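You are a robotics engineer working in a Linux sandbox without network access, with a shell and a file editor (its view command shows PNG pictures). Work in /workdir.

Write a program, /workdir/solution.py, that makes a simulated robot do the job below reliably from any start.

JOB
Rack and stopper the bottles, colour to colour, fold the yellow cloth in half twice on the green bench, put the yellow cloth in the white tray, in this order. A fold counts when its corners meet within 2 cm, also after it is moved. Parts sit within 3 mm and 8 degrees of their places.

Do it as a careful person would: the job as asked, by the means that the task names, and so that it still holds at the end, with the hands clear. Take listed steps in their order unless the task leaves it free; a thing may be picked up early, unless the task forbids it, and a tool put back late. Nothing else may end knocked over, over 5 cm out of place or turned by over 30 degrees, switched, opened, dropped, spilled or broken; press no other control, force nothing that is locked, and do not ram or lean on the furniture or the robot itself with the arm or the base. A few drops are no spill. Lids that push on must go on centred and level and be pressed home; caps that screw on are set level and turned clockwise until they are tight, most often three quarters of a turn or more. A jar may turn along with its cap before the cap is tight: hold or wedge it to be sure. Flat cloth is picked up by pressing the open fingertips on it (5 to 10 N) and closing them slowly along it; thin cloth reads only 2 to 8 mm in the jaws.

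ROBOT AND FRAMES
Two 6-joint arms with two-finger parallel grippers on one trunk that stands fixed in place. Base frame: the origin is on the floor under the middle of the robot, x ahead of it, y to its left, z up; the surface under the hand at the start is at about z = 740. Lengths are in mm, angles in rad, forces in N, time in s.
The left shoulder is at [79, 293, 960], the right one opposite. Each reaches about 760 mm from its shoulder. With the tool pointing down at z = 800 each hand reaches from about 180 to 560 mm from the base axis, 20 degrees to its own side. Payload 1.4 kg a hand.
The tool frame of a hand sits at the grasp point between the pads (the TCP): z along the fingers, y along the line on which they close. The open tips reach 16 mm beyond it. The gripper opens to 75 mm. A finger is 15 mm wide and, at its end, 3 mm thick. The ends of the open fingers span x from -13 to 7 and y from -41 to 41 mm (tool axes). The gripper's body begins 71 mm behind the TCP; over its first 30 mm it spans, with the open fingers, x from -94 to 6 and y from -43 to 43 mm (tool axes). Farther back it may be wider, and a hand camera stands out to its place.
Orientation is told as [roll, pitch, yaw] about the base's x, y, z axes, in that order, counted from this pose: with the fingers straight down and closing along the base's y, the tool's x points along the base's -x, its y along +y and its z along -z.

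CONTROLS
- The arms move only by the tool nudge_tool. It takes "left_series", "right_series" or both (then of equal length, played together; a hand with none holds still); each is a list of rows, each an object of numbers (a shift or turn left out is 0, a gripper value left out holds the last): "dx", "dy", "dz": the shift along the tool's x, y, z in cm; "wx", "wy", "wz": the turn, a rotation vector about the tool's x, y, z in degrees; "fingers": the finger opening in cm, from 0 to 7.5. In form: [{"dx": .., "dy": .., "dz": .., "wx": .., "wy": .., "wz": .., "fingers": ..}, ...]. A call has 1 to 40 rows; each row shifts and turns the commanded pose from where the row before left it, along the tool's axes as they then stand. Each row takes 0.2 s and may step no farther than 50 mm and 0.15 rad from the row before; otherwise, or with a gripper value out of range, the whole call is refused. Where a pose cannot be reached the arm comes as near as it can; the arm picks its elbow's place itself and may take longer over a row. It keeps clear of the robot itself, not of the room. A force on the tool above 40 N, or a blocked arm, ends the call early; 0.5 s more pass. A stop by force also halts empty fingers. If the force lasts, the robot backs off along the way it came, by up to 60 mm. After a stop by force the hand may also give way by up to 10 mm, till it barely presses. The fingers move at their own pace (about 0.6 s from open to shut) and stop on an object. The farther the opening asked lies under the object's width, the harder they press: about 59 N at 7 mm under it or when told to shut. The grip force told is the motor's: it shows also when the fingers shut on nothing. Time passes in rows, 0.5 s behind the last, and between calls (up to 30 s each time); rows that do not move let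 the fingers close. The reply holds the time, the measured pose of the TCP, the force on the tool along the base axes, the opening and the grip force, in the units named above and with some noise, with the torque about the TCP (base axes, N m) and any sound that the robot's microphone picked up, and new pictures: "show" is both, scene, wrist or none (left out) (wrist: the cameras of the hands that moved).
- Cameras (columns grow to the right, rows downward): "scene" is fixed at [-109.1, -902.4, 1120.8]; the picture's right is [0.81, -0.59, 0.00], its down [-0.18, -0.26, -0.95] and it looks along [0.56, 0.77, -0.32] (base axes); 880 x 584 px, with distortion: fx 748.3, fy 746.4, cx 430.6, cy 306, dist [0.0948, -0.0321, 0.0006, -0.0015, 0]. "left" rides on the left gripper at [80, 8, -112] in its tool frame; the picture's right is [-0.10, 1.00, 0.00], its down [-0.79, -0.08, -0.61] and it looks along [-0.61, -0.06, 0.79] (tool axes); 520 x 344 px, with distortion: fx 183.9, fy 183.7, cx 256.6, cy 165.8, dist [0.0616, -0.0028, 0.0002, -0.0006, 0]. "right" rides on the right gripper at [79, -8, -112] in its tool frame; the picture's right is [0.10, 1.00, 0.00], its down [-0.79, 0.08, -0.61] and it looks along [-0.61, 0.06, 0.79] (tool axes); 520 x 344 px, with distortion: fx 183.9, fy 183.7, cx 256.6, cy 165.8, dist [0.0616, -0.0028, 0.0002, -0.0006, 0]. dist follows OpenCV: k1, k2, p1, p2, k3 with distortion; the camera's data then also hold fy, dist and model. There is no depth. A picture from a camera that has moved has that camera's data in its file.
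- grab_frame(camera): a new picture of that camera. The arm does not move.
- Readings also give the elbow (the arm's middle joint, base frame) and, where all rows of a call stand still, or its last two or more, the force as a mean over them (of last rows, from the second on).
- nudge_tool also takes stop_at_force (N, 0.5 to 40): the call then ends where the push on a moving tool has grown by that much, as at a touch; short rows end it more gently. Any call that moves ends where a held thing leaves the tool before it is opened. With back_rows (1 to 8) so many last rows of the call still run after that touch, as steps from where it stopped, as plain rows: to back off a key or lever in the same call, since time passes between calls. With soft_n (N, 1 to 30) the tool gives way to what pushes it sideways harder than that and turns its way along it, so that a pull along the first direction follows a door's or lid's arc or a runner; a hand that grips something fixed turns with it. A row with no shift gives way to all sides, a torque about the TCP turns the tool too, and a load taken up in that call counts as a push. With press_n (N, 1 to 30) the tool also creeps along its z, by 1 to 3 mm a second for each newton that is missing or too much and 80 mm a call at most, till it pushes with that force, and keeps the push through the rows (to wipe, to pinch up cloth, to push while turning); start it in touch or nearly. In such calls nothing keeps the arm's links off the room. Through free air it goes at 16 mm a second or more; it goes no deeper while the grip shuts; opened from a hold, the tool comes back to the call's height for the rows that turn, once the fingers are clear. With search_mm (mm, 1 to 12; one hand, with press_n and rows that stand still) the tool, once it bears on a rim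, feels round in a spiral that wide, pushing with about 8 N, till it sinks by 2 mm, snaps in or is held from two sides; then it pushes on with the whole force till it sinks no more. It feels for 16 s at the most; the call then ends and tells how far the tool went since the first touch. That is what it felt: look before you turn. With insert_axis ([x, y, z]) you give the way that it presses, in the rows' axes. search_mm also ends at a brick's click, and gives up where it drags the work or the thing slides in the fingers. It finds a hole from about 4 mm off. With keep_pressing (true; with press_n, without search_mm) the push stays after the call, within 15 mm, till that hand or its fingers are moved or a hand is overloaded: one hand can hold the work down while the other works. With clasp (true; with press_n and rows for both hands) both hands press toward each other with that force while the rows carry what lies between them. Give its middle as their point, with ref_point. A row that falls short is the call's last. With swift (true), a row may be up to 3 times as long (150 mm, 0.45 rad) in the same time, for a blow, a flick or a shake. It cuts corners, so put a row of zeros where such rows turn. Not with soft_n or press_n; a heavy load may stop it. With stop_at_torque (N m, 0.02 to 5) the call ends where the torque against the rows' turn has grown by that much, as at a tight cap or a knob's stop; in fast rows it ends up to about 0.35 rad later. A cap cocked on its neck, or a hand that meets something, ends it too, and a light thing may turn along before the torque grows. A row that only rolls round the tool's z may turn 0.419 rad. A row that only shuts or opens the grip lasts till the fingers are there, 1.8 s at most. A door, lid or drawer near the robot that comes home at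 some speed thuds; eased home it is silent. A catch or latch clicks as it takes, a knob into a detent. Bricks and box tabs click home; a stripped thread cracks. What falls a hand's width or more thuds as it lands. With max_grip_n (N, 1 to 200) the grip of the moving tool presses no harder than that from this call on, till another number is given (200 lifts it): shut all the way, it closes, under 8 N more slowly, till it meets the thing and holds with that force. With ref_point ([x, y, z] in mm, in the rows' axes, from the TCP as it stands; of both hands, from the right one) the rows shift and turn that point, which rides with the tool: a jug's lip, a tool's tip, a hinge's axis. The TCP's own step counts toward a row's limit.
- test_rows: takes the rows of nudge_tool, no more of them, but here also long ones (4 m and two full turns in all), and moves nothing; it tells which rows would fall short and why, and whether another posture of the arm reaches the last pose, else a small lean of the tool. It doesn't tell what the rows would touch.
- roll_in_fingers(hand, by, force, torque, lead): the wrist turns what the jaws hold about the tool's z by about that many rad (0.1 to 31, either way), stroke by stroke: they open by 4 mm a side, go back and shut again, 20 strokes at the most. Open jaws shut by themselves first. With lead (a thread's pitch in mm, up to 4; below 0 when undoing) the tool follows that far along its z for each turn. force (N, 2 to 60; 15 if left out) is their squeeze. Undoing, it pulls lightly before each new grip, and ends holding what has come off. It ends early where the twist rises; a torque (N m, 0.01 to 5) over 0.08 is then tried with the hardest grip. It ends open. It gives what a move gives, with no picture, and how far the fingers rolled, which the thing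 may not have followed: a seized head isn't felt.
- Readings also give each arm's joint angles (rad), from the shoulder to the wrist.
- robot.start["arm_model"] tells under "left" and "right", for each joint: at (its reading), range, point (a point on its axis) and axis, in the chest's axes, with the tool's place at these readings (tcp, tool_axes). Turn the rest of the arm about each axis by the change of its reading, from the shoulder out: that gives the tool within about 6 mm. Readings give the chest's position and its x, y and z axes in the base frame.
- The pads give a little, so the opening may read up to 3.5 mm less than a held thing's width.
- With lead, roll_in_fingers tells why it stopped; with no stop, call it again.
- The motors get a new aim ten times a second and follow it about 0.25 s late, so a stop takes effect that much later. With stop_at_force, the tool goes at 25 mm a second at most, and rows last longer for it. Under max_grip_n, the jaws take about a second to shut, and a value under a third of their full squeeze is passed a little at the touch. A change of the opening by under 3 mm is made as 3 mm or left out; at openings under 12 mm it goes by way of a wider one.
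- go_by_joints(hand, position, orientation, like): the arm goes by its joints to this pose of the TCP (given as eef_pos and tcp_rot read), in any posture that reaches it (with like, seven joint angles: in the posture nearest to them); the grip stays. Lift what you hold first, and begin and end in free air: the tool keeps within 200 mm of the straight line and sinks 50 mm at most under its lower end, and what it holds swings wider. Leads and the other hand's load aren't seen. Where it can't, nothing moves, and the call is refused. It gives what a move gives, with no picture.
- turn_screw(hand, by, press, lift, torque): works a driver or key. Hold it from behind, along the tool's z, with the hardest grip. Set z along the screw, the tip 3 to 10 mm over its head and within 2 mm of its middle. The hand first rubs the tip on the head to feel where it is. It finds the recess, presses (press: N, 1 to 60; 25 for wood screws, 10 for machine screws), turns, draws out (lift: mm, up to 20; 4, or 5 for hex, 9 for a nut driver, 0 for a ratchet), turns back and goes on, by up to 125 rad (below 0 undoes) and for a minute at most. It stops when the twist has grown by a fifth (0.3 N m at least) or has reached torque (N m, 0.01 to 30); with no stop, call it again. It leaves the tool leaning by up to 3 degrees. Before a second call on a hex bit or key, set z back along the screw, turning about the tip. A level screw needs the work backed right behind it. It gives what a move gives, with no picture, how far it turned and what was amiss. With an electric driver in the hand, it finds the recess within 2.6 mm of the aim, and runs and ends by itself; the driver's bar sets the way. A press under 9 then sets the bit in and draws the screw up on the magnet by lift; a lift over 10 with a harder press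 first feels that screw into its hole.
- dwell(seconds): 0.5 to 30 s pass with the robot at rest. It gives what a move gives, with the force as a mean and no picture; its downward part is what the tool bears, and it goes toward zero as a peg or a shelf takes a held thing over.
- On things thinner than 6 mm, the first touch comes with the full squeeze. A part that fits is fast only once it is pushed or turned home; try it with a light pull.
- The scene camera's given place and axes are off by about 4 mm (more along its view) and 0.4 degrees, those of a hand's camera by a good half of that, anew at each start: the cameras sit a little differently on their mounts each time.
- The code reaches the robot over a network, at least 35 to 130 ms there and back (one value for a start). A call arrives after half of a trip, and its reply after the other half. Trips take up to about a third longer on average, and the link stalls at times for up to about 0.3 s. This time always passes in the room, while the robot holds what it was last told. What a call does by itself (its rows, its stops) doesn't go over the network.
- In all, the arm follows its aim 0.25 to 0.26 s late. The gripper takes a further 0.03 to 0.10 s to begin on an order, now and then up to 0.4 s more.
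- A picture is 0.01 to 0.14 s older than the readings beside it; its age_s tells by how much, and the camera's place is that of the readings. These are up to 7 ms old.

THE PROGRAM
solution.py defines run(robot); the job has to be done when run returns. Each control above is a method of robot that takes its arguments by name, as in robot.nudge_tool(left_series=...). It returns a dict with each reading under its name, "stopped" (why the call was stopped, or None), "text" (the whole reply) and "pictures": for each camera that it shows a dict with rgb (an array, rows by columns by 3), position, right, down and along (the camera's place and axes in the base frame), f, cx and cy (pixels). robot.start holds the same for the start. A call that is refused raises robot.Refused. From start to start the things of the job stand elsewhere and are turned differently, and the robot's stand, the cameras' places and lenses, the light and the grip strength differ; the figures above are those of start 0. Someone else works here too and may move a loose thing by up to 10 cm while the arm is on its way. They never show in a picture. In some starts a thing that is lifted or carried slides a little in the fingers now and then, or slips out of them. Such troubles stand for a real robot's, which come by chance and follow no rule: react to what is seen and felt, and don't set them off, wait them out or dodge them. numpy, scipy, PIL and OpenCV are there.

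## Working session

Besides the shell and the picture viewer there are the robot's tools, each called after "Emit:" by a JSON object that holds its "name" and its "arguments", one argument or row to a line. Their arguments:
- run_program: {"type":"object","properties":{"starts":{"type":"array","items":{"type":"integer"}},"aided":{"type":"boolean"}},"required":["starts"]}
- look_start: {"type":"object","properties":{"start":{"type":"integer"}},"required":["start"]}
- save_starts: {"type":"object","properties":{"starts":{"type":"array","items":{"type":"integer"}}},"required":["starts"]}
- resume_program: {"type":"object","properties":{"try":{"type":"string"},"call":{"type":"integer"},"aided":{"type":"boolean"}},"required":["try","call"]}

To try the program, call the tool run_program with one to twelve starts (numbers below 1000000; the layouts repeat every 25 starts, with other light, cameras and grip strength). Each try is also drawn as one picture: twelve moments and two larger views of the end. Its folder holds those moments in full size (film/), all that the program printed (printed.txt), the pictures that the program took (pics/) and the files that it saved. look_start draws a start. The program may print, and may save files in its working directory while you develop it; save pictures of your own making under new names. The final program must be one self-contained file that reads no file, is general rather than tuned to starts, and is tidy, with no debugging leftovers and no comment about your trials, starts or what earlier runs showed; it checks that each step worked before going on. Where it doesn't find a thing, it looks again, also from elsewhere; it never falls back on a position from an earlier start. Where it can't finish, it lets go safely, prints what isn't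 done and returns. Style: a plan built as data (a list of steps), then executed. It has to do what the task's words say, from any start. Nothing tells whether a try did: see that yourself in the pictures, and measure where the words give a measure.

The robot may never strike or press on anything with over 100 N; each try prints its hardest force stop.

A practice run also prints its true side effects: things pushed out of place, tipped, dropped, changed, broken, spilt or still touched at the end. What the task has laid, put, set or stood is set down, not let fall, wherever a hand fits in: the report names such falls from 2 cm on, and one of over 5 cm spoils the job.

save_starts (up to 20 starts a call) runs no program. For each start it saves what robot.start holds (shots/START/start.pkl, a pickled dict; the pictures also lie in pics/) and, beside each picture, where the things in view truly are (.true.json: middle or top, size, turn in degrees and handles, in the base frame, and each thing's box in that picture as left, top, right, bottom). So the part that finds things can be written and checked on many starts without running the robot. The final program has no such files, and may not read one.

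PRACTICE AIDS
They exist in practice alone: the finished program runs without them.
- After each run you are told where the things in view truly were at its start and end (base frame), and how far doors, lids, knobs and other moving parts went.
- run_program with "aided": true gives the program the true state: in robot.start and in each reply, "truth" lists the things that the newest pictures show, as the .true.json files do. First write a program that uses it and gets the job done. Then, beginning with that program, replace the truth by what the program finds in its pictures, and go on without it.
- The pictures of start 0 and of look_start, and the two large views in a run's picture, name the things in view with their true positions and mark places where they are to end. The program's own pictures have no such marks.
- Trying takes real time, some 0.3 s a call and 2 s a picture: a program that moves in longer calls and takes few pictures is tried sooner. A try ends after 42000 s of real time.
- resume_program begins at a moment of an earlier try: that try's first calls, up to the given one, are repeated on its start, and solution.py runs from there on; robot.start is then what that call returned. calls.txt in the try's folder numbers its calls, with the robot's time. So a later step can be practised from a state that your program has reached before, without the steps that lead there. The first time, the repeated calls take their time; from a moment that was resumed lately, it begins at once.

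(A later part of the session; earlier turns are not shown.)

```bash
cd /workdir/dev; cat build.sh h.sh last.sh a3.sh; cat g23.py; cat a3.py; wc -l m*.py
```

```text
#!/bin/bash
# build.sh final | build.sh "tail files" [run call]
cd /workdir/dev
if [ "$1" = final ]; then cat m[0-9]_*.py > ../solution.py
else (cat m[0-9]_*.py | sed 's/^def run(robot):/def main(robot):/'; cat hooks.py $1) > ../solution.py; fi
if [ -n "$2" ]; then python3 - $2 $3 >> ../solution.py <<'P'
import sys,pickle,glob,zlib,base64
d=glob.glob('/workdir/runs/%s*'%sys.argv[1])[0]; s=dict(pickle.load(open(d+'/log.pkl','rb'))[0][2]); p=s.pop('pictures',None)
if p:
    from dbg import colour_gains; s['gains']={k:colour_gains(p[k]).tolist() for k in ('left','right')}
s.setdefault('gains',dict(left=[1,1,1],right=[1,1,1]))
print('SNAPSHOT = %r'%base64.b64encode(zlib.compress(pickle.dumps((pickle.load(open(d+'/frozen.pkl','rb'))[int(sys.argv[2])],s)))).decode())
P
fi
python3 -m py_compile ../solution.py && wc -l ../solution.py; date
#!/bin/bash
# h.sh RUN_start CALL "dict args"
cd /workdir/dev; ./m.sh "${T:-g2.py}" "{0: dict($3)}" $1 $2 > /dev/null
#!/bin/bash
d=$(ls -d /workdir/runs/* | tail -1); basename $d; grep "RESULT [${1:-V}]\|Error\|Trouble\|TROUBLE" $d/printed.txt | cut -c8-${2:-150}
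#!/bin/bash
python3 - "$@" <<'Q'
import sys,glob,re,numpy as np
R=[]
for r in sys.argv[1:]:
  for d in glob.glob('/workdir/runs/%s_*'%r):
    t=open(d+'/printed.txt').read().replace('np.float64','')
    a=re.findall(r'RESULT aim hem (\S+) got (\S+) y (\S+)',t); w=re.findall(r'RESULT pinch 2 \S+ (\S+)',t)
    o=[d.split('/')[-1].replace('_start','/'),'hem %s got %s y %s'%a[-1] if a else '','w'+'/'.join(w)]
    for k in ('quarter','end'):
        for m in list(re.finditer(r'RESULT %s(.*)rel (\S+) FAR (\d+)'%k,t))[:1]: o.append('%s%s %s'%(k[0].upper(),m[3],re.sub(r',-?\d+\]',']',m[2])[1:-1].replace('],[',' ').strip('[]')))
    o+=[l[9:90] for l in t.split('\n') if re.search('^Trying|Error|^Not done|FAILED',l)][:2]
    R.append((float(a[-1][1]) if a else 0,' | '.join(o)))
for _,l in sorted(R): print(l)
Q
def main(robot):
    cell = thaw(robot); arm = cell.right; C = true_corners()
    def shut(cell, arms):
        if PAR.get('push') is not None: cell.push([arm], PAR['push'])
        if PAR.get('up'): cell.push([arm], 0); cell.move(arm, shifted(arm.pose, UP * PAR['up']), step=2, free=False)
        for k, ws in enumerate(PAR['w']):
            n = PAR.get('n', 200); n = n[k] if isinstance(n, list) else n
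            with suppress(Trouble): cell.send({arm: [{'fingers': w / 10} for w in ws] + [{}] * (3 if ws[-1] == 0 else 1)}, max_grip_n=n, **({'show': 'wrist'} if PAR.get('pics') else {}))
            print('RESULT VAR', ws, arm.width, str((true_corners() - C)[:, :2].round().astype(int).tolist()).replace(' ', ''))
    globals()['shut_on_cloth'] = shut
    lay_across(cell, arm); print('RESULT VAR', PAR, spread()[20:])
_press0 = press_on; OFF = {}
def press_on(cell, spots, tilts, opening, force):
    if len(tilts) == 2: return _press0(cell, spots, tilts, opening, force)
    _press0(cell, lambda: {a: (p + (OFF['y'] - 2) * toward(h + 90), h) for a, (p, h) in spots().items()}, tilts, opening, force)
    a = cell.right; h = cloth_heading(cell.world); d = tip_of(a)[:2] - cell.world.cloth[1:3].mean(0)
    print('RESULT aim hem %.1f got %.1f y %.1f' % (HEM_INSET, -d @ toward(h), d @ toward(h + 90)))
def main(robot):
    global HEM_INSET
    rng = np.random.default_rng(int(abs(robot.start['pictures']['scene']['position'][0]) * 10))
    HEM_INSET = rng.uniform(*HEMS); OFF['y'] = SIDEWAYS
    cell = Cell(robot); find_parts(cell); go_on(cell, 7)
  247 m1_base.py
  364 m2_vision.py
  381 m3_world.py
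  119 m4_motion.py
  420 m5_bottles.py
  323 m6_cloth.py
   79 m7_plan.py
 1933 total
```

```bash
cd /workdir/dev; cat m6_cloth.py m7_plan.py
```

```text
# ---------------------------------------------------------------- the cloth

TIP = np.array([5.0, 0.0, 16.0])
SINGLE_PINCH, DOUBLE_PINCH, SCOOP_OPENING = 42.0, 54.0, 36.0
TWO_LAYERS = 2.6
SIDE_INSET, HEM_INSET = 18.0, 39.0
PINCH_TILT, HANG_TILT, HANG_YAW, HANG_ROLL, SCOOP_TILT, SCOOP_ROLL = 10, 25, 13, 12, 15, 48
EVERYTHING = ("ring", "bottle", "stopper", "tray", "corner")


def tip_at(point, height, tilt, heading, roll=0.0, tip=TIP):
    """The tool's pose with its fingertips over a point, this high over the bench."""
    axes = aim(tilt, heading, roll)
    return pose(np.r_[point[:2], BENCH + height] - axes @ tip, axes)


def tip_of(arm):
    return apply(arm.pose, TIP)


def cloth_size(world):
    """The cloth's depth away from the robot and its width."""
    near_right, far_right, far_left, near_left = world.cloth
    return np.linalg.norm([far_right + far_left - near_right - near_left,
                           near_left + far_left - near_right - far_right], axis=1) / 2


def cloth_heading(world):
    near_right, far_right, far_left, near_left = world.cloth
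    return bearing(near_left + far_left - near_right - far_right) - 90


def find_tray(cell):
    """Find the white tray and look at it from several sides, which also tells how the right arm is off."""
    arm, tray = cell.right, cell.world["white tray"]
    cell.rise(arm, BENCH + 170)
    for y in (-380, -260, -480, -140):
        cell.move(arm, pose([400, y, BENCH + 210], aim(12, 0)), fingers=75)
        tray.known = False
        cell.look(arm, ["corner"])
        cell.look(arm, ["tray"])
        if tray.seen:
            break
    else:
        raise Trouble("cannot find the white tray")
    for back, left, height, tilt, heading in ((110, -50, 150, 5, 40), (50, 70, 170, 20, -40), (120, 100, 190, 15, 15)):
        goal = pose(tray.foot + [-back, left, height], aim(tilt, heading))
        if arm.room(goal) > 8:
            cell.move(arm, goal)
            cell.look(arm, ["tray", "corner"])


def find_cloth(cell, arm, looks=1, corners=4):
    """Look at the cloth from one place after another until so many corners, the right ones first, were seen."""
    world, wanted = cell.world, cell.world.corners[:corners]
    for corner in world.corners:
        corner.sightings = 0
    cell.rise(arm, BENCH + 170)
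    for ahead, aside in ((20, 0.3), (-10, 0), (50, 0.15), (-40, 0.45), (80, 0), (20, -0.15), (-70, 0.2), (20, 0.6)):
        x, y = world.cloth_edge
        spot = np.array([max(x + ahead, 255), y + aside * (arm.base[1] - y), BENCH + 190])
        goal = pose(spot, aim(20, 0, -np.clip((arm.base[1] - spot[1]) / 25, -15, 15)))
        if arm.room(goal) > 8:
            cell.move(arm, goal, fingers=12)
            rim = cell.look(arm, EVERYTHING).cloth_rim()[0]
            if len(rim):
                world.cloth_rim = rim[:, :2]
                world.cloth_edge = rim[:, 0].min(), (rim[:, 1].min() + rim[:, 1].max()) / 2
            if all(corner.sightings >= looks for corner in wanted):
                return
    if not all(corner.sightings for corner in wanted):
        raise Trouble("cannot find the corners of the cloth")


def find_cloth_and_tray(cell):
    world = cell.world
    world.forget_cloth()
    world.cloth_edge = world.cloth_edge or tuple(world["blue ring"].foot[:2] - [70, 320])
    cell.park(cell.right)
    find_cloth(cell, cell.left)
    cell.park(cell.left)
    find_tray(cell)
    cell.park(cell.right)


def cloth_is(world, shares, tolerance):
    """Whether the cloth's depth and width are these shares of what they were when it lay open."""
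    return np.all(np.abs(cloth_size(world) - world.flat_size * shares) < tolerance)


def check_flat(cell):
    """The cloth must lie open, as a rectangle."""
    world = cell.world
    if not (world.cloth_known and world["white tray"].sightings > 1):
        raise Trouble("the cloth or the tray was not found")
    near_right, far_right, far_left, near_left = world.cloth
    world.flat_size = cloth_size(world)
    if np.linalg.norm(near_right + far_left - far_right - near_left) > 25 or world.flat_size.min() < 150:
        raise Trouble("the cloth does not lie open")


def check_halved(cell):
    find_cloth(cell, cell.right)
    if not cloth_is(cell.world, (0.5, 1), (14, 25)):
        raise Trouble("the cloth does not lie folded in half")


def check_quartered(cell):
    """The cloth must reach as far along the second crease, and away from it, as a quarter does."""
    world = cell.world
    find_cloth(cell, cell.right, looks=2, corners=2)
    heading = bearing(world.cloth[1] - world.cloth[0])
    size = np.array([np.linalg.norm(world.cloth[1] - world.cloth[0]),
                     np.percentile((world.cloth_rim - world.cloth[0]) @ toward(heading + 90), 85)])
    if np.any(np.abs(size - world.flat_size / 2) > 35):
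        raise Trouble("the cloth does not lie folded in four")


def check_in_tray(cell):
    """All that is seen of the cloth must lie within the tray's rim."""
    arm, tray = cell.right, cell.world["white tray"]
    cell.rise(arm, BENCH + 170)
    spot = tray.foot + [-90, 20, 190]
    cell.move(arm, pose(spot, aim(15, 0)), fingers=12)
    rim = cell.look(arm, ["tray"]).cloth_rim(BENCH + TRAY_FLOOR + 5)[0]
    inside = np.all(np.abs(apply(inverse(tray.frame), rim)[:, :2]) < TRAY_HALF, axis=1)
    if len(rim) < 100 or inside.mean() < 0.98:
        raise Trouble("the cloth does not lie within the tray")


def press_on(cell, spots, tilts, opening, force):
    """Set the open fingertips on the cloth and press; spots() tells each hand's point and heading."""
    world, arms = cell.world, list(tilts)
    drift = {arm: np.zeros(2) for arm in arms}

    def goals(height, roll=0):
        return {arm: tip_at(point - drift[arm], height, tilts[arm], heading, -roll * np.sin(np.radians(heading)))
                for arm, (point, heading) in spots().items() if arm in arms}

    for height, roll in ((130, 15), (70, 5), (30, 0)):
        cell.move_both(goals(height, roll), fingers=opening)
        cell.look_both(arms, EVERYTHING)
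        if not world.cloth_known:
            raise Trouble("the cloth has moved")
    for attempt in range(8):
        cell.move_both(goals(10), step=10)
        cell.move_both(goals(1), step=4, free=False)
        cell.push(arms, force)
        for arm in arms:
            world.touch(arm, TIP, BENCH + 1.5, 1.5)
        cell.look_both(arms, ["corner"])
        misses = {arm: tip_of(arm)[:2] - point for arm, (point, _) in spots().items()}
        arms = [arm for arm in arms if abs(misses[arm] @ arm.pose[:2, 1]) > 1.8 + 0.2 * attempt
                or np.linalg.norm(misses[arm]) > 7]
        if not arms:
            return cell.push(list(tilts), force)
        for arm in arms:
            drift[arm] += 0.6 * misses[arm]
        cell.push(arms, 0)
        cell.move_both({arm: shifted(arm.pose, UP * 25) for arm in arms}, step=10)
    raise Trouble("cannot set the fingers on the middle of the cloth")


def shut_on_cloth(cell, arms):
    """Shut the fingers; they must end with cloth between them."""
    for _ in range(3):
        with suppress(Trouble):
            cell.grip(arms, 0, rows=3, max_grip_n=200)
            break
    if not all(1.2 < arm.width < 9 for arm in arms):
        raise Trouble("the fingers did not get hold of the cloth")


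def expect_cloth(cell, shares, tolerance):
    """Look for the cloth if it was handled since; it must lie as the step needs it."""
    if not cell.world.cloth_known:
        find_cloth(cell, cell.right)
    if not cloth_is(cell.world, shares, tolerance):
        raise Trouble("the cloth lies rumpled")


def fold_lengthwise(cell):
    """With both hands, lift the cloth by its middle line and lay it down with the crease toward the robot."""
    world, left, right = cell.world, cell.left, cell.right

    def spots():
        near_right, far_right, far_left, near_left = world.cloth
        heading = cloth_heading(world)
        inward, ahead = SIDE_INSET * toward(heading + 90), 1.5 * toward(heading)
        return {left: ((near_left + far_left) / 2 - inward + ahead, heading - 90),
                right: ((near_right + far_right) / 2 + inward + ahead, heading + 90)}

    def course(arm, point, heading, tilt):
        side = 1 if arm is left else -1
        y = world.cloth[:, 1].mean() + side * span / 2
        return [tip_at(point, 30, tilt, heading), tip_at(point, 100, tilt, heading, 12 * side)] + [
            tip_at((x, y), height, tilt, -90 * side, roll * side) for x, height, roll in
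            ((505, 160, 20), (505, 160, 20), (490, 132, 20), (440, 122, 20), (380, 90, 15), (290, 10, 0))]

    expect_cloth(cell, (1, 1), (45, 25))
    cell.park(left, right)
    span = cloth_size(world)[1] - 2 * SIDE_INSET
    tilts = {arm: arm.least_tilt(lambda tilt: course(arm, *spot, tilt)) for arm, spot in spots().items()}
    press_on(cell, spots, tilts, SINGLE_PINCH, 6)
    headings = {arm: heading for arm, (_, heading) in spots().items()}
    span = np.linalg.norm(tip_of(left) - tip_of(right))
    courses = {arm: course(arm, tip_of(arm), headings[arm], tilts[arm]) for arm in tilts}
    world.forget_cloth()
    shut_on_cloth(cell, tilts)
    cell.push(tilts, 0)
    for station in zip(*courses.values()):
        cell.trace([dict(zip(courses, station))])
    cell.grip(tilts, 24)
    world.forget_cloth((5, 3, 3, 5))
    world.cloth_edge = tuple((tip_of(left) + tip_of(right))[:2] / 2)
    cell.move_both({arm: shifted(arm.pose, UP * 100) for arm in tilts}, step=12)
    cell.look_both(tilts, ["corner"])
    cell.park(left, right)


def fold_across(cell):
    """With the right hand, lift the doubled cloth by its middle and lay it down with the crease to the right."""
    world, arm = cell.world, cell.right

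    def spots():
        heading = cloth_heading(world)
        return {arm: (world.cloth[1:3].mean(0) - HEM_INSET * toward(heading) + 2 * toward(heading + 90), heading)}

    cell.move(cell.left, pose([230, 480, BENCH + 200], aim(10, 30)))
    expect_cloth(cell, (0.5, 1), (20, 60))
    press_on(cell, spots, {arm: PINCH_TILT}, DOUBLE_PINCH, 7)
    raise_ridge(cell, arm)
    lay_across(cell, arm)


def raise_ridge(cell, arm):
    """Draw both layers up into a ridge; the fingers then only rest on the bench."""
    with suppress(Trouble):
        cell.grip([arm], 24, rows=1, max_grip_n=200)
    cell.push([arm], 1)


def lay_across(cell, arm):
    world, heading = cell.world, cloth_heading(cell.world)
    world.forget_cloth((5, 3, 3, 5))
    shut_on_cloth(cell, [arm])
    if arm.width < TWO_LAYERS:
        with suppress(Trouble):
            cell.grip([arm], SINGLE_PINCH)
        raise Trouble("the fingers got hold of the upper layer only")
    cell.push([arm], 0)
    point = tip_of(arm)[:2]

    def hanging(left, height, yaw=-HANG_YAW):
        """The hand leans as the cloth wants to hang, so that no pleat forms, and rolls no more than it must."""
        poses = [tip_at(point + [0, left], height, HANG_TILT, yaw, roll) for roll in range(HANG_ROLL, 45, 3)]
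        return next((goal for goal in poses if arm.room(goal) > 15), poses[-1])

    lift = [tip_at(point, 30, PINCH_TILT, heading), tip_at(point + [0, 20], 120, HANG_TILT, heading, 10),
            hanging(70, 198), hanging(160, 198), hanging(155, 188)]
    # The hanging ends skim the bench, the stiff first crease last, until they all trail; then the hand comes down.
    lay = [hanging(70, 160), hanging(-45, 118, HANG_YAW), tip_at(point - [0, 140], 12, PINCH_TILT, 4, 32)]
    for stations in (lift, lay):
        cell.trace([{arm: station} for station in stations], step=9)
    cell.grip([arm], 24)
    world.forget_cloth((12, 9, 5, 7))
    world.cloth_edge = tuple(tip_of(arm)[:2] + [-75, 80])
    cell.rise(arm, BENCH + 125, step=12)


def scoop(cell, arm, foot, heading):
    """Slide the lower finger under the raised crease and shut the upper one on it."""
    def lower_tip(width):
        return TIP - [0, width / 2 + 3, 0]

    def at(back, height, width=SCOOP_OPENING):
        return tip_at(foot - back * toward(heading + 90), height, SCOOP_TILT, heading, SCOOP_ROLL, lower_tip(width))

    cell.move(arm, at(24, 50), fingers=SCOOP_OPENING)
    cell.move(arm, at(24, 8), step=10)
    cell.move(arm, at(24, 0), step=4, free=False)
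    cell.push([arm], 3)
    cell.world.touch(arm, lower_tip(SCOOP_OPENING), BENCH, 0.5)
    cell.push([arm], 0)
    cell.move(arm, at(24, 8), step=4)
    cell.move(arm, at(17, 4), at(0, 2.7), step=4, free=False)
    widths = [*np.linspace(SCOOP_OPENING, 12, 8)[1:], 6, 0]
    postures, leads = arm.plan([at(0, 4 - 2 * width / SCOOP_OPENING, width) for width in widths for _ in range(2)])
    rows, arm.lead = arm.rows_to(postures, leads), leads[-1]
    for row, width in zip(rows[::2], widths):
        row["fingers"] = width / 10
    cell.world.forget_cloth((12, 9, 5, 7))
    with suppress(Trouble):
        cell.send({arm: rows}, max_grip_n=200)
    shut_on_cloth(cell, [arm])


def lay_in_tray(cell):
    """Take the folded cloth by its crease and draw it over the rim into the tray."""
    world, arm, tray = cell.world, cell.right, cell.world["white tray"]
    if not all(corner.known for corner in world.corners[:2]):
        check_quartered(cell)
    near_right, far_right = world.cloth[:2]
    heading = bearing(far_right - near_right)
    foot = (near_right + far_right) / 2 + 8 * toward(heading + 90)
    along = (np.degrees(tray.place[3]) + 45) % 90 - 45

    def station(ahead, left, height, roll):
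        point = tray.foot[:2] + ahead * toward(along) + left * toward(along + 90)
        tilt = arm.least_tilt(lambda tilt: [tip_at(point, height, tilt, along, roll)])
        return tip_at(point, height, max(tilt, SCOOP_TILT), along, roll)

    # The cloth never hangs free, which would let its inner layers sag; it trails into line with the tray.
    course = [tip_at(foot, 30, SCOOP_TILT, heading, SCOOP_ROLL), station(-30, 175, 52, 42), station(15, 135, 72, 35),
              station(15, -10, 58, 30), station(5, -75, 22, 25)]
    scoop(cell, arm, foot, heading)
    for goal in course:
        cell.trace([{arm: goal}], step=10)
    cell.grip([arm], 26)
    world.forget_cloth((13, 13, 8, 8))
    cell.rise(arm, BENCH + 100, step=12)


# ---------------------------------------------------------------- the job

class Step(NamedTuple):
    name: str
    act: Callable
    check: Callable
    about: tuple = ()
    tries: int = 4


def check_parts_found(cell):
    if not all(thing.known for thing in parts(cell.world)):
        raise Trouble("not all parts were found")


PLAN = [
    Step("find the rack, the bottles and the stoppers", find_parts, check_parts_found, tries=2),
    *[Step(f"rack the {colour} bottle", fit, check_fit, (f"{colour} bottle",), 6) for colour in COLOURS],
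    *[Step(f"stopper the {colour} bottle", fit, check_fit, (f"{colour} stopper",), 6) for colour in COLOURS],
    Step("find the cloth and the tray", find_cloth_and_tray, check_flat, tries=2),
    Step("fold the cloth in half", fold_lengthwise, check_halved),
    Step("fold the cloth in half again", fold_across, check_quartered),
    Step("put the cloth in the white tray", lay_in_tray, check_in_tray),
]


def let_go(cell):
    """Set down what the fingers hold, open them and lift the hands clear."""
    for arm in cell.arms.values():
        if arm.push:
            cell.push([arm], 0)
    arm = cell.left
    if arm.load and fits(arm, arm.load.thing):
        set_down(cell)
    if arm.load:
        thing = arm.load.thing
        thing.place[:2] = held_foot(arm)[:2]
        arm.load, thing.held = None, False
        cell.world.unseat(thing)
    for arm in cell.arms.values():
        if arm.pose[2, 3] < BENCH + 165:
            if arm.width < 52:
                cell.grip([arm], arm.width + 20)
            cell.rise(arm, BENCH + 170, step=15)


def attempt(cell, action, step):
    """Run a step's action or its check; after trouble, say so and let go. True if there was none."""
    try:
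        action(cell, *step.about)
        return True
    except Trouble as trouble:
        print(f"Trying to {step.name}: {trouble}.")
    for _ in range(3):
        with suppress(Trouble):
            let_go(cell)
            break
    return False


def carry_out(cell, step):
    """Do a step until its check finds it done; True if it is."""
    for _ in range(step.tries):
        attempt(cell, step.act, step)
        if attempt(cell, step.check, step):
            return True
    return False


def run(robot):
    cell, left_to_do = Cell(robot), list(PLAN)
    while left_to_do and carry_out(cell, left_to_do[0]):
        left_to_do.pop(0)
    with suppress(Trouble):
        let_go(cell)
        cell.park(cell.left, cell.right)
    print("Not done: " + "; ".join(step.name for step in left_to_do) + "." if left_to_do else "The job is done.")
```

```bash
cd /workdir/dev; cat hooks.py m.sh; cat m4_motion.py; ./build.sh final
```

```text
# ---- development only
import pickle, time, copy, sys, traceback, json
np.set_printoptions(suppress=True, linewidth=220, precision=1)
LOG = []; T0 = time.time()
def _caller():
    f = sys._getframe(2); names = []
    while f and len(names) < 5:
        n = f.f_code.co_name
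        if n not in ('send', 'glide', '_send', '<listcomp>', 'run', 'main', '_observe') and not n.startswith('_'): names.append('%s:%d' % (n, f.f_lineno) if names else n)
        if n == 'run': break
        f = f.f_back
    return '<'.join(names[:3])
PAR = globals().get('PAR', {}); TRUE = {}; VERBOSE = [True]
def truth_list(r):
    t = r.get('truth') or []
    if isinstance(t, dict): t = [x for v in t.values() for x in (v if isinstance(v, list) else [v])]
    return [x for x in t if isinstance(x, dict) and 'name' in x]
def true_corners():
    t = TRUE['cloth']; return np.array(t['own_corners'], float)
def spread():
    if 'cloth' not in TRUE: return ''
    C = true_corners(); return 'at %s rel %s FAR %.0f' % (C[3].astype(int), str((C - C[3])[:3].astype(int).tolist()).replace(' ', ''), max(np.linalg.norm(a - b) for a in C for b in C))
def rel(arm, thing=None):
    thing = thing or (arm.load and arm.load.thing)
    if not thing or 'bottle rack' not in TRUE: return ''
    t = TRUE.get(thing.colour + (' density bottle' if thing.kind == 'bottle' else ' stopper'))
    if t is None: return ''
    if thing.kind == 'bottle':
        r = TRUE['bottle rack']; a = np.radians(r['yaw'] + 90); k = ['black', 'blue', 'red'].index(thing.colour) - 1
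        to = np.array(r['centre']) + turn([0, 0, a]) @ [5, 72 * k, 13]
    else: to = np.array(TRUE[thing.colour + ' density bottle']['centre']) + [0, 0, 39]
    return 'TRUE %s tilt %s' % (to - np.r_[t['centre'][:2], t['foot_top_z'][0]], t.get('tilt'))
def snap(cell, *arms):
    cell.send({arm: [{}] for arm in arms}, show='both'); freeze(cell)
_send0 = Cell.send
NCALL = [0]
def _send(self, rows, **o):
    NCALL[0] += 1
    failed = None
    try: _send0(self, rows, **o)
    except Trouble as t: failed = t; print('TROUBLE', str(t)[:150])
    r = self.reply
    s = '#%d %.0fs %s' % (NCALL[0], r['time'], _caller())
    for a in rows:
        z = a.pose[:3, 2]
        s += ' %s%s t%.0f w%.1f F%s' % (a.side[0].upper(), a.pose[:3, 3], np.degrees(np.arccos(-z[2])), a.width, a.force.round())
        if a.load: s += ' foot%s' % held_foot(a)
    if r['stopped']: s += ' STOPPED ' + str(r['stopped'])
    extra = [l for l in r['text'].split('\n') if not l.startswith(('left_', 'right_', 'time', 'chest', 'left joints', 'right joints'))]
    print(s, ' | '.join(extra)[:300])
    for t in truth_list(r):
        old = TRUE.get(t['name']); TRUE[t['name']] = t
        if old and 'centre' in t and t['name'] != 'yellow cloth' and not any(a.load and a.load.thing.name == t['name'].replace('density ', '') for a in self.arms.values()):
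            if np.linalg.norm(np.subtract(t['centre'], old['centre'])) > 2.5: print('   MOVED', t['name'], old['centre'], t['centre'], t.get('yaw'), t.get('tilt'))
    for t in truth_list(r):
        if t['name'] == 'yellow cloth':
            TRUE['cloth'] = t
            key = 'own_corners'
            line_ = '   CLOTH %s %s' % (np.array(t[key]).round().astype(int).tolist(), {k: v for k, v in t.items() if k not in (key, 'name', 'box', 'boxes', 'seen in')} if VERBOSE[0] else '')
            if line_ != TRUE.get('last'): print(line_[:600])
            TRUE['last'] = line_; VERBOSE[0] = False; break
    LOG.append(('send', NCALL[0], {k: v for k, v in r.items() if k != 'pictures'}, {a.side: (a.pose, a.command) for a in self.arms.values()}, r.get('pictures', {}) if o.get('show') == 'both' else {}))
    freeze(self)
    if failed: raise failed
Cell.send = _send
_observe0 = World.observe
def _all(o): return dict(o.things, **{c.name: c for c in o.corners})
def _plain(o):
    return dict(extra=(o.cloth_edge, o.flat_size, o.cloth_rim), state=o.state.copy(), cover=o.cover.copy(), mounted=[a.side for a in o.mounted], last={a.side: v for a, v in o.last.items()},
        things={n: {k: (v.name if isinstance(v, Thing) else copy.deepcopy(v)) for k, v in vars(t).items() if k != 'place'} for n, t in _all(o).items()},
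        arms={s: dict(q=a.q, read=a.read, width=a.width, load=a.load and (a.load.thing.name, a.load.frame.copy(), a.load.cover.copy())) for s, a in o.arms.items()})
def _observe(self, arm, picture, *a, **k):
    LOG.append(('look', NCALL[0], arm.side, picture, _plain(self), a))
    before = arm.pose; v = _observe0(self, arm, picture, *a, **k); g = gap(before, arm.pose)
    print('   seen', ''.join('X' if t.seen else '.' for t in self.things.values()), ' '.join(('%s%s' % ('*' * c.seen, (c.foot - [0, 0, BENCH]).round().astype(int))) if c.known else '-' for c in self.corners) if a and 'corner' in a[0] else '', 'corr', g[:3], np.degrees(g[3:]),
          ('load %s%s %s ax %s' % (arm.load.seen, ' SLID' * arm.load.slid, arm.load.frame[:3, 3], np.degrees((arm.pose @ arm.load.frame)[:2, 2]))) if arm.load else '')
    return v
World.observe = _observe
FROZEN = {}
def freeze(cell):
    d = _plain(cell.world)
    d['armvars'] = {s: copy.deepcopy({k: v for k, v in vars(a).items() if k not in ('error', 'load')}) for s, a in cell.arms.items()}
    d['true'] = dict(TRUE); d['n'] = NCALL[0]
    FROZEN[NCALL[0]] = d
def thaw(robot):
    import base64, zlib
    p, start = pickle.loads(zlib.decompress(base64.b64decode(SNAPSHOT)))
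    class R0: pass
    g = start.pop("gains"); start["pictures"] = g; f = colour_gains; globals()["colour_gains"] = lambda p: np.array(p)
    r0 = R0(); r0.start = start; cell = Cell(r0); globals()["colour_gains"] = f; cell.robot = robot; cell.reply = robot.start; W = cell.world; arms = cell.arms
    W.cloth_edge, W.flat_size, W.cloth_rim = (*p['extra'], None)[:3]
    W.state[:] = p['state']; W.cover = p['cover'].copy(); W.mounted = {arms[s] for s in p['mounted']}; W.last = {arms[s]: v for s, v in p['last'].items()}
    for n, d in p['things'].items():
        for k, v in d.items(): setattr(_all(W)[n], k, W[v] if k in ('seat', 'guest') and v else v)
    for s, a in arms.items():
        vars(a).update(p['armvars'][s]); d = p['arms'][s]
        if d['load']: a.load = Load(W[d['load'][0]], d['load'][1].copy()); a.load.cover = d['load'][2].copy()
    TRUE.update(p['true']); NCALL[0] = p['n']; start['gains'] = start.pop('pictures'); LOG[0] = ('start', 0, start)
    return cell
for _name in ('glide', 'grip', 'look_both'):
    def _wrap(f):
        def _g(self, *a, **k):
            freeze(self); r = f(self, *a, **k); freeze(self); return r
        return _g
    setattr(Cell, _name, _wrap(getattr(Cell, _name)))
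def _after(name, say):
    f = globals()[name]
    def _g(cell, *a, **k):
        try: return f(cell, *a, **k)
        finally:
            try: say(cell, *a)
            except Exception as e: print('hook', name, repr(e)[:60])
    globals()[name] = _g
    PLAN[:] = [s._replace(check=_g) if s.check is f else s for s in PLAN]
_after('check_halved', lambda c: print('RESULT half', cloth_size(c.world), cloth_heading(c.world), spread()))
_after('check_quartered', lambda c: print('RESULT quarter', [0], bearing(c.world.cloth[1] - c.world.cloth[0]), spread()))
_after('check_in_tray', lambda c: print('RESULT end', spread()))
_after('scoop', lambda c, *a: print('RESULT scoop', c.right.width, spread()))
_best0 = best_pose
def best_pose(views, thing, spot):
    F, s = _best0(views, thing, spot); t = TRUE.get(thing.name.replace(' bottle', ' density bottle'))
    print('RESULT hunt %s seed %s score %.2f tilt %.0f dir %.0f mid %s' % (thing.name, spot.round(), s, np.degrees(np.arccos(F[2, 2])), bearing(F[:3, 2]), apply(F, [0, 0, thing.SOLIDS[thing.kind][1][1] / 2]).round()), t and (t['centre'], t['tilt']))
    return F, s
_rest0 = resting_place
def resting_place(cell):
    T = _rest0(cell); F = T @ cell.left.load.frame
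    print('RESULT rest slant %.0f lean %.0f dir %.0f at %s' % (slant_of(cell.left.load), np.degrees(np.arccos(F[2, 2])), bearing(F[:3, 2]), F[:3, 3].round())); return T
_after('check_fit', lambda c, n: c.world[n].seat and print('RESULT released', n, c.world[n].seen, c.world[n].foot - c.world[n].seat.foot, rel(c.left, c.world[n])))
_ridge0 = raise_ridge
def raise_ridge(cell, arm):
    if 'cloth' in TRUE: TRUE['flat'] = true_corners(); print('RESULT inset', (TRUE['flat'][:, :2] - tip_of(arm)[:2]).round().tolist())
    z = tip_of(arm); _ridge0(cell, arm)
    if 'cloth' in TRUE: print('RESULT stage', arm.width, tip_of(arm) - z, (true_corners() - TRUE['flat'])[:, :2].round().astype(int).tolist())
_shut0 = shut_on_cloth
def shut_on_cloth(cell, arms):
    second = sys._getframe(1).f_code.co_name == 'lay_across' and 'cloth' in TRUE
    if second: t0 = TRUE.get('flat', true_corners())
    _shut0(cell, arms)
    if second: print('RESULT pinch 2 [[0]]', cell.right.width, 10, 'true', (true_corners() - t0)[:, :2].round().astype(int).tolist())
    else: print('RESULT shut', [a.width for a in arms])
_carry0 = carry_out
def carry_out(cell, step):
    print('=====', step.name); return _carry0(cell, step)
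def go_on(cell, first, last=None):
    for step in PLAN[first:last]:
        if not carry_out(cell, step): print('FAILED'); return
def run(robot):
    LOG.append(('start', 0, robot.start))
    try: main(robot)
    except Exception: traceback.print_exc(file=sys.stdout)
    finally:
        pickle.dump(LOG, open('log.pkl', 'wb')); pickle.dump(FROZEN, open('frozen.pkl', 'wb')); print('real time %.0f' % (time.time() - T0))
        print('\n' * 3000)
#!/bin/bash
# m.sh "tails" "{start: dict(...), ...}"  : per-start parameters (dev only), keyed by the scene camera's place
cd /workdir/dev; python3 - "$2" > par.py <<'P'
import sys,pickle
d=eval(sys.argv[1]); T={round(float(pickle.load(open('/workdir/shots/%d/start.pkl'%n,'rb'))['pictures']['scene']['position'][0]),1):v for n,v in d.items()}
print('PAR = {}\n_run0 = run\ndef run(robot):\n    T = %r\n    if "SNAPSHOT" not in globals(): PAR.update(T[min(T, key=lambda k: abs(k - robot.start["pictures"]["scene"]["position"][0]))])\n    else: PAR.update(list(T.values())[0])\n    print("RESULT", PAR); _run0(robot)'%T)
P
./build.sh "par.py $1" $3 $4


# ---------------------------------------------------------------- moving and looking

class Cell:
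    """The robot with its two arms and what it knows of the bench."""

    def __init__(self, robot):
        self.robot = robot
        self.arms = {side: Arm(side, robot.start) for side in SIDES}
        self.left, self.right = self.arms["left"], self.arms["right"]
        self.world = World(self.arms, robot.start["pictures"])
        self.reply = robot.start

    def send(self, rows, **options):
        """Play the rows of each arm to their end."""
        try:
            self.reply = self.robot.nudge_tool(**{arm.side + "_series": series for arm, series in rows.items()},
                                               **options)
        except self.robot.Refused as refusal:
            for arm in rows:
                arm.command = arm.accepted
            raise Trouble(f"a move was refused ({refusal})") from refusal
        for arm in self.arms.values():
            arm.take(self.reply)
        astray = any(np.linalg.norm(gap(arm.read, arm.command)[:3]) > 60 + 3 * arm.push for arm in rows)
        failure = self.reply["stopped"] or (astray or "out of reach" in self.reply["text"]) and "a move fell short"
        for arm in rows:
            if failure:
                arm.command, arm.lead, arm.adrift = arm.read, np.zeros(6), True
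                arm.push = arm.push_wanted = 0.0
            arm.accepted = arm.command
        if failure:
            raise Trouble(failure)

    def glide(self, paths, fingers=None, free=True, **options):
        """Lead the tools along paths of equal length, one pose to a row."""
        plans = {arm: arm.plan(path) for arm, path in paths.items()}
        starts = {arm: arm.q for arm in paths}
        count = len(next(iter(paths.values())))
        for first in range(0, count, 40):
            rows = {}
            for arm, (postures, leads) in plans.items():
                rows[arm] = arm.rows_to(postures[first:first + 40], leads[first:first + 40])
                arm.lead = leads[first + len(rows[arm]) - 1]
                if fingers is not None:
                    rows[arm][0]["fingers"] = fingers / 10
            self.send(rows, **options)
        for arm, (postures, _) in plans.items():
            if free:
                arm.learn(postures[-1] - (postures[-4] if count > 3 else starts[arm]))

    def move_both(self, goals, step=30.0, rows=None, **options):
        rows = rows or max(len(line(arm.pose, goal, step)) for arm, goal in goals.items())
        self.glide({arm: line(arm.pose, goal, rows=rows) for arm, goal in goals.items()}, **options)

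    def park(self, *arms):
        """Lift these hands and take them to their own sides, out of the way."""
        for arm in arms:
            self.rise(arm, BENCH + 170)
        self.move_both({arm: pose([arm.base[0] + 250, 1.05 * arm.base[1], BENCH + 200], aim(15, 0)) for arm in arms},
                       step=40, fingers=75)

    def move(self, arm, *goals, step=30.0, **options):
        path = [arm.pose]
        for goal in goals:
            path += line(path[-1], goal, step)
        self.glide({arm: path[1:]}, **options)

    def land(self, arm, goal, step):
        """Come down on a pose by the same way every time, so that the joints trail alike; returns the upward force."""
        aside = 5 * np.cross(UP, unit((goal[:3, 3] - arm.base) * [1, 1, 0]))
        self.move(arm, shifted(goal, UP * 18 + aside), shifted(goal, UP * 10.8), goal, step=step, free=False)
        force = arm.force[2]
        self.steady(arm)
        return force

    def steady(self, arm):
        """Take the strain off the joints, so that they do not creep on."""
        arm.lead = arm.lag.mean(0)
        self.send({arm: arm.rows_to([arm.q], [arm.lead])})

    def grip(self, arms, opening, rows=2, **options):
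        self.send({arm: [{"fingers": opening / 10}] + [{}] * rows for arm in arms}, **options)

    def look(self, arm, kinds=("ring", "bottle", "stopper")):
        return self.look_both([arm], kinds)[0]

    def look_both(self, arms, kinds):
        self.send({arm: [{}] for arm in arms}, show="wrist")
        return [self.world.observe(arm, self.reply["pictures"][arm.side], kinds) for arm in arms]

    def push(self, arms, force):
        """Press down with this force from where the tools are."""
        for arm in arms:
            arm.push_wanted = force
        count = 3 + int(max(abs(force - arm.push) for arm in arms) / 4)
        self.send({arm: arm.rows_to([arm.q] * count, [arm.lead] * count) for arm in arms})

    def trace(self, stations, step=10.0, **options):
        """Lead the tools at an even pace through stations, each a pose for every arm."""
        paths = {arm: [arm.pose] for arm in stations[0]}
        for station in stations:
            ways = {arm: gap(paths[arm][-1], goal) for arm, goal in station.items()}
            length = max(max(np.linalg.norm(way[:3]), 200 * np.linalg.norm(way[3:])) for way in ways.values())
            shares = np.linspace(0, 1, max(2, int(np.ceil(length / step))) + 1)[1:]
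            for arm, way in ways.items():
                paths[arm] += [shifted(paths[arm][-1], share * way[:3], share * way[3:]) for share in shares]
        self.glide({arm: path[1:] for arm, path in paths.items()}, **options)

    def rise(self, arm, height, **options):
        """Go up to this height of the tool, if it is lower; at full reach, draw back on the way."""
        goal = shifted(arm.pose, UP * (height - arm.pose[2, 3]))
        if arm.pose[2, 3] < height - 3:
            outward = unit((goal[:3, 3] - arm.base) * [1, 1, 0])
            for _ in range(8):
                if arm.room(goal) < 10:
                    goal = shifted(goal, -5 * outward, 0.06 * np.cross(outward, UP))
            self.move(arm, goal, **options)
1933 ../solution.py
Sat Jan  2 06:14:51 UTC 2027
```

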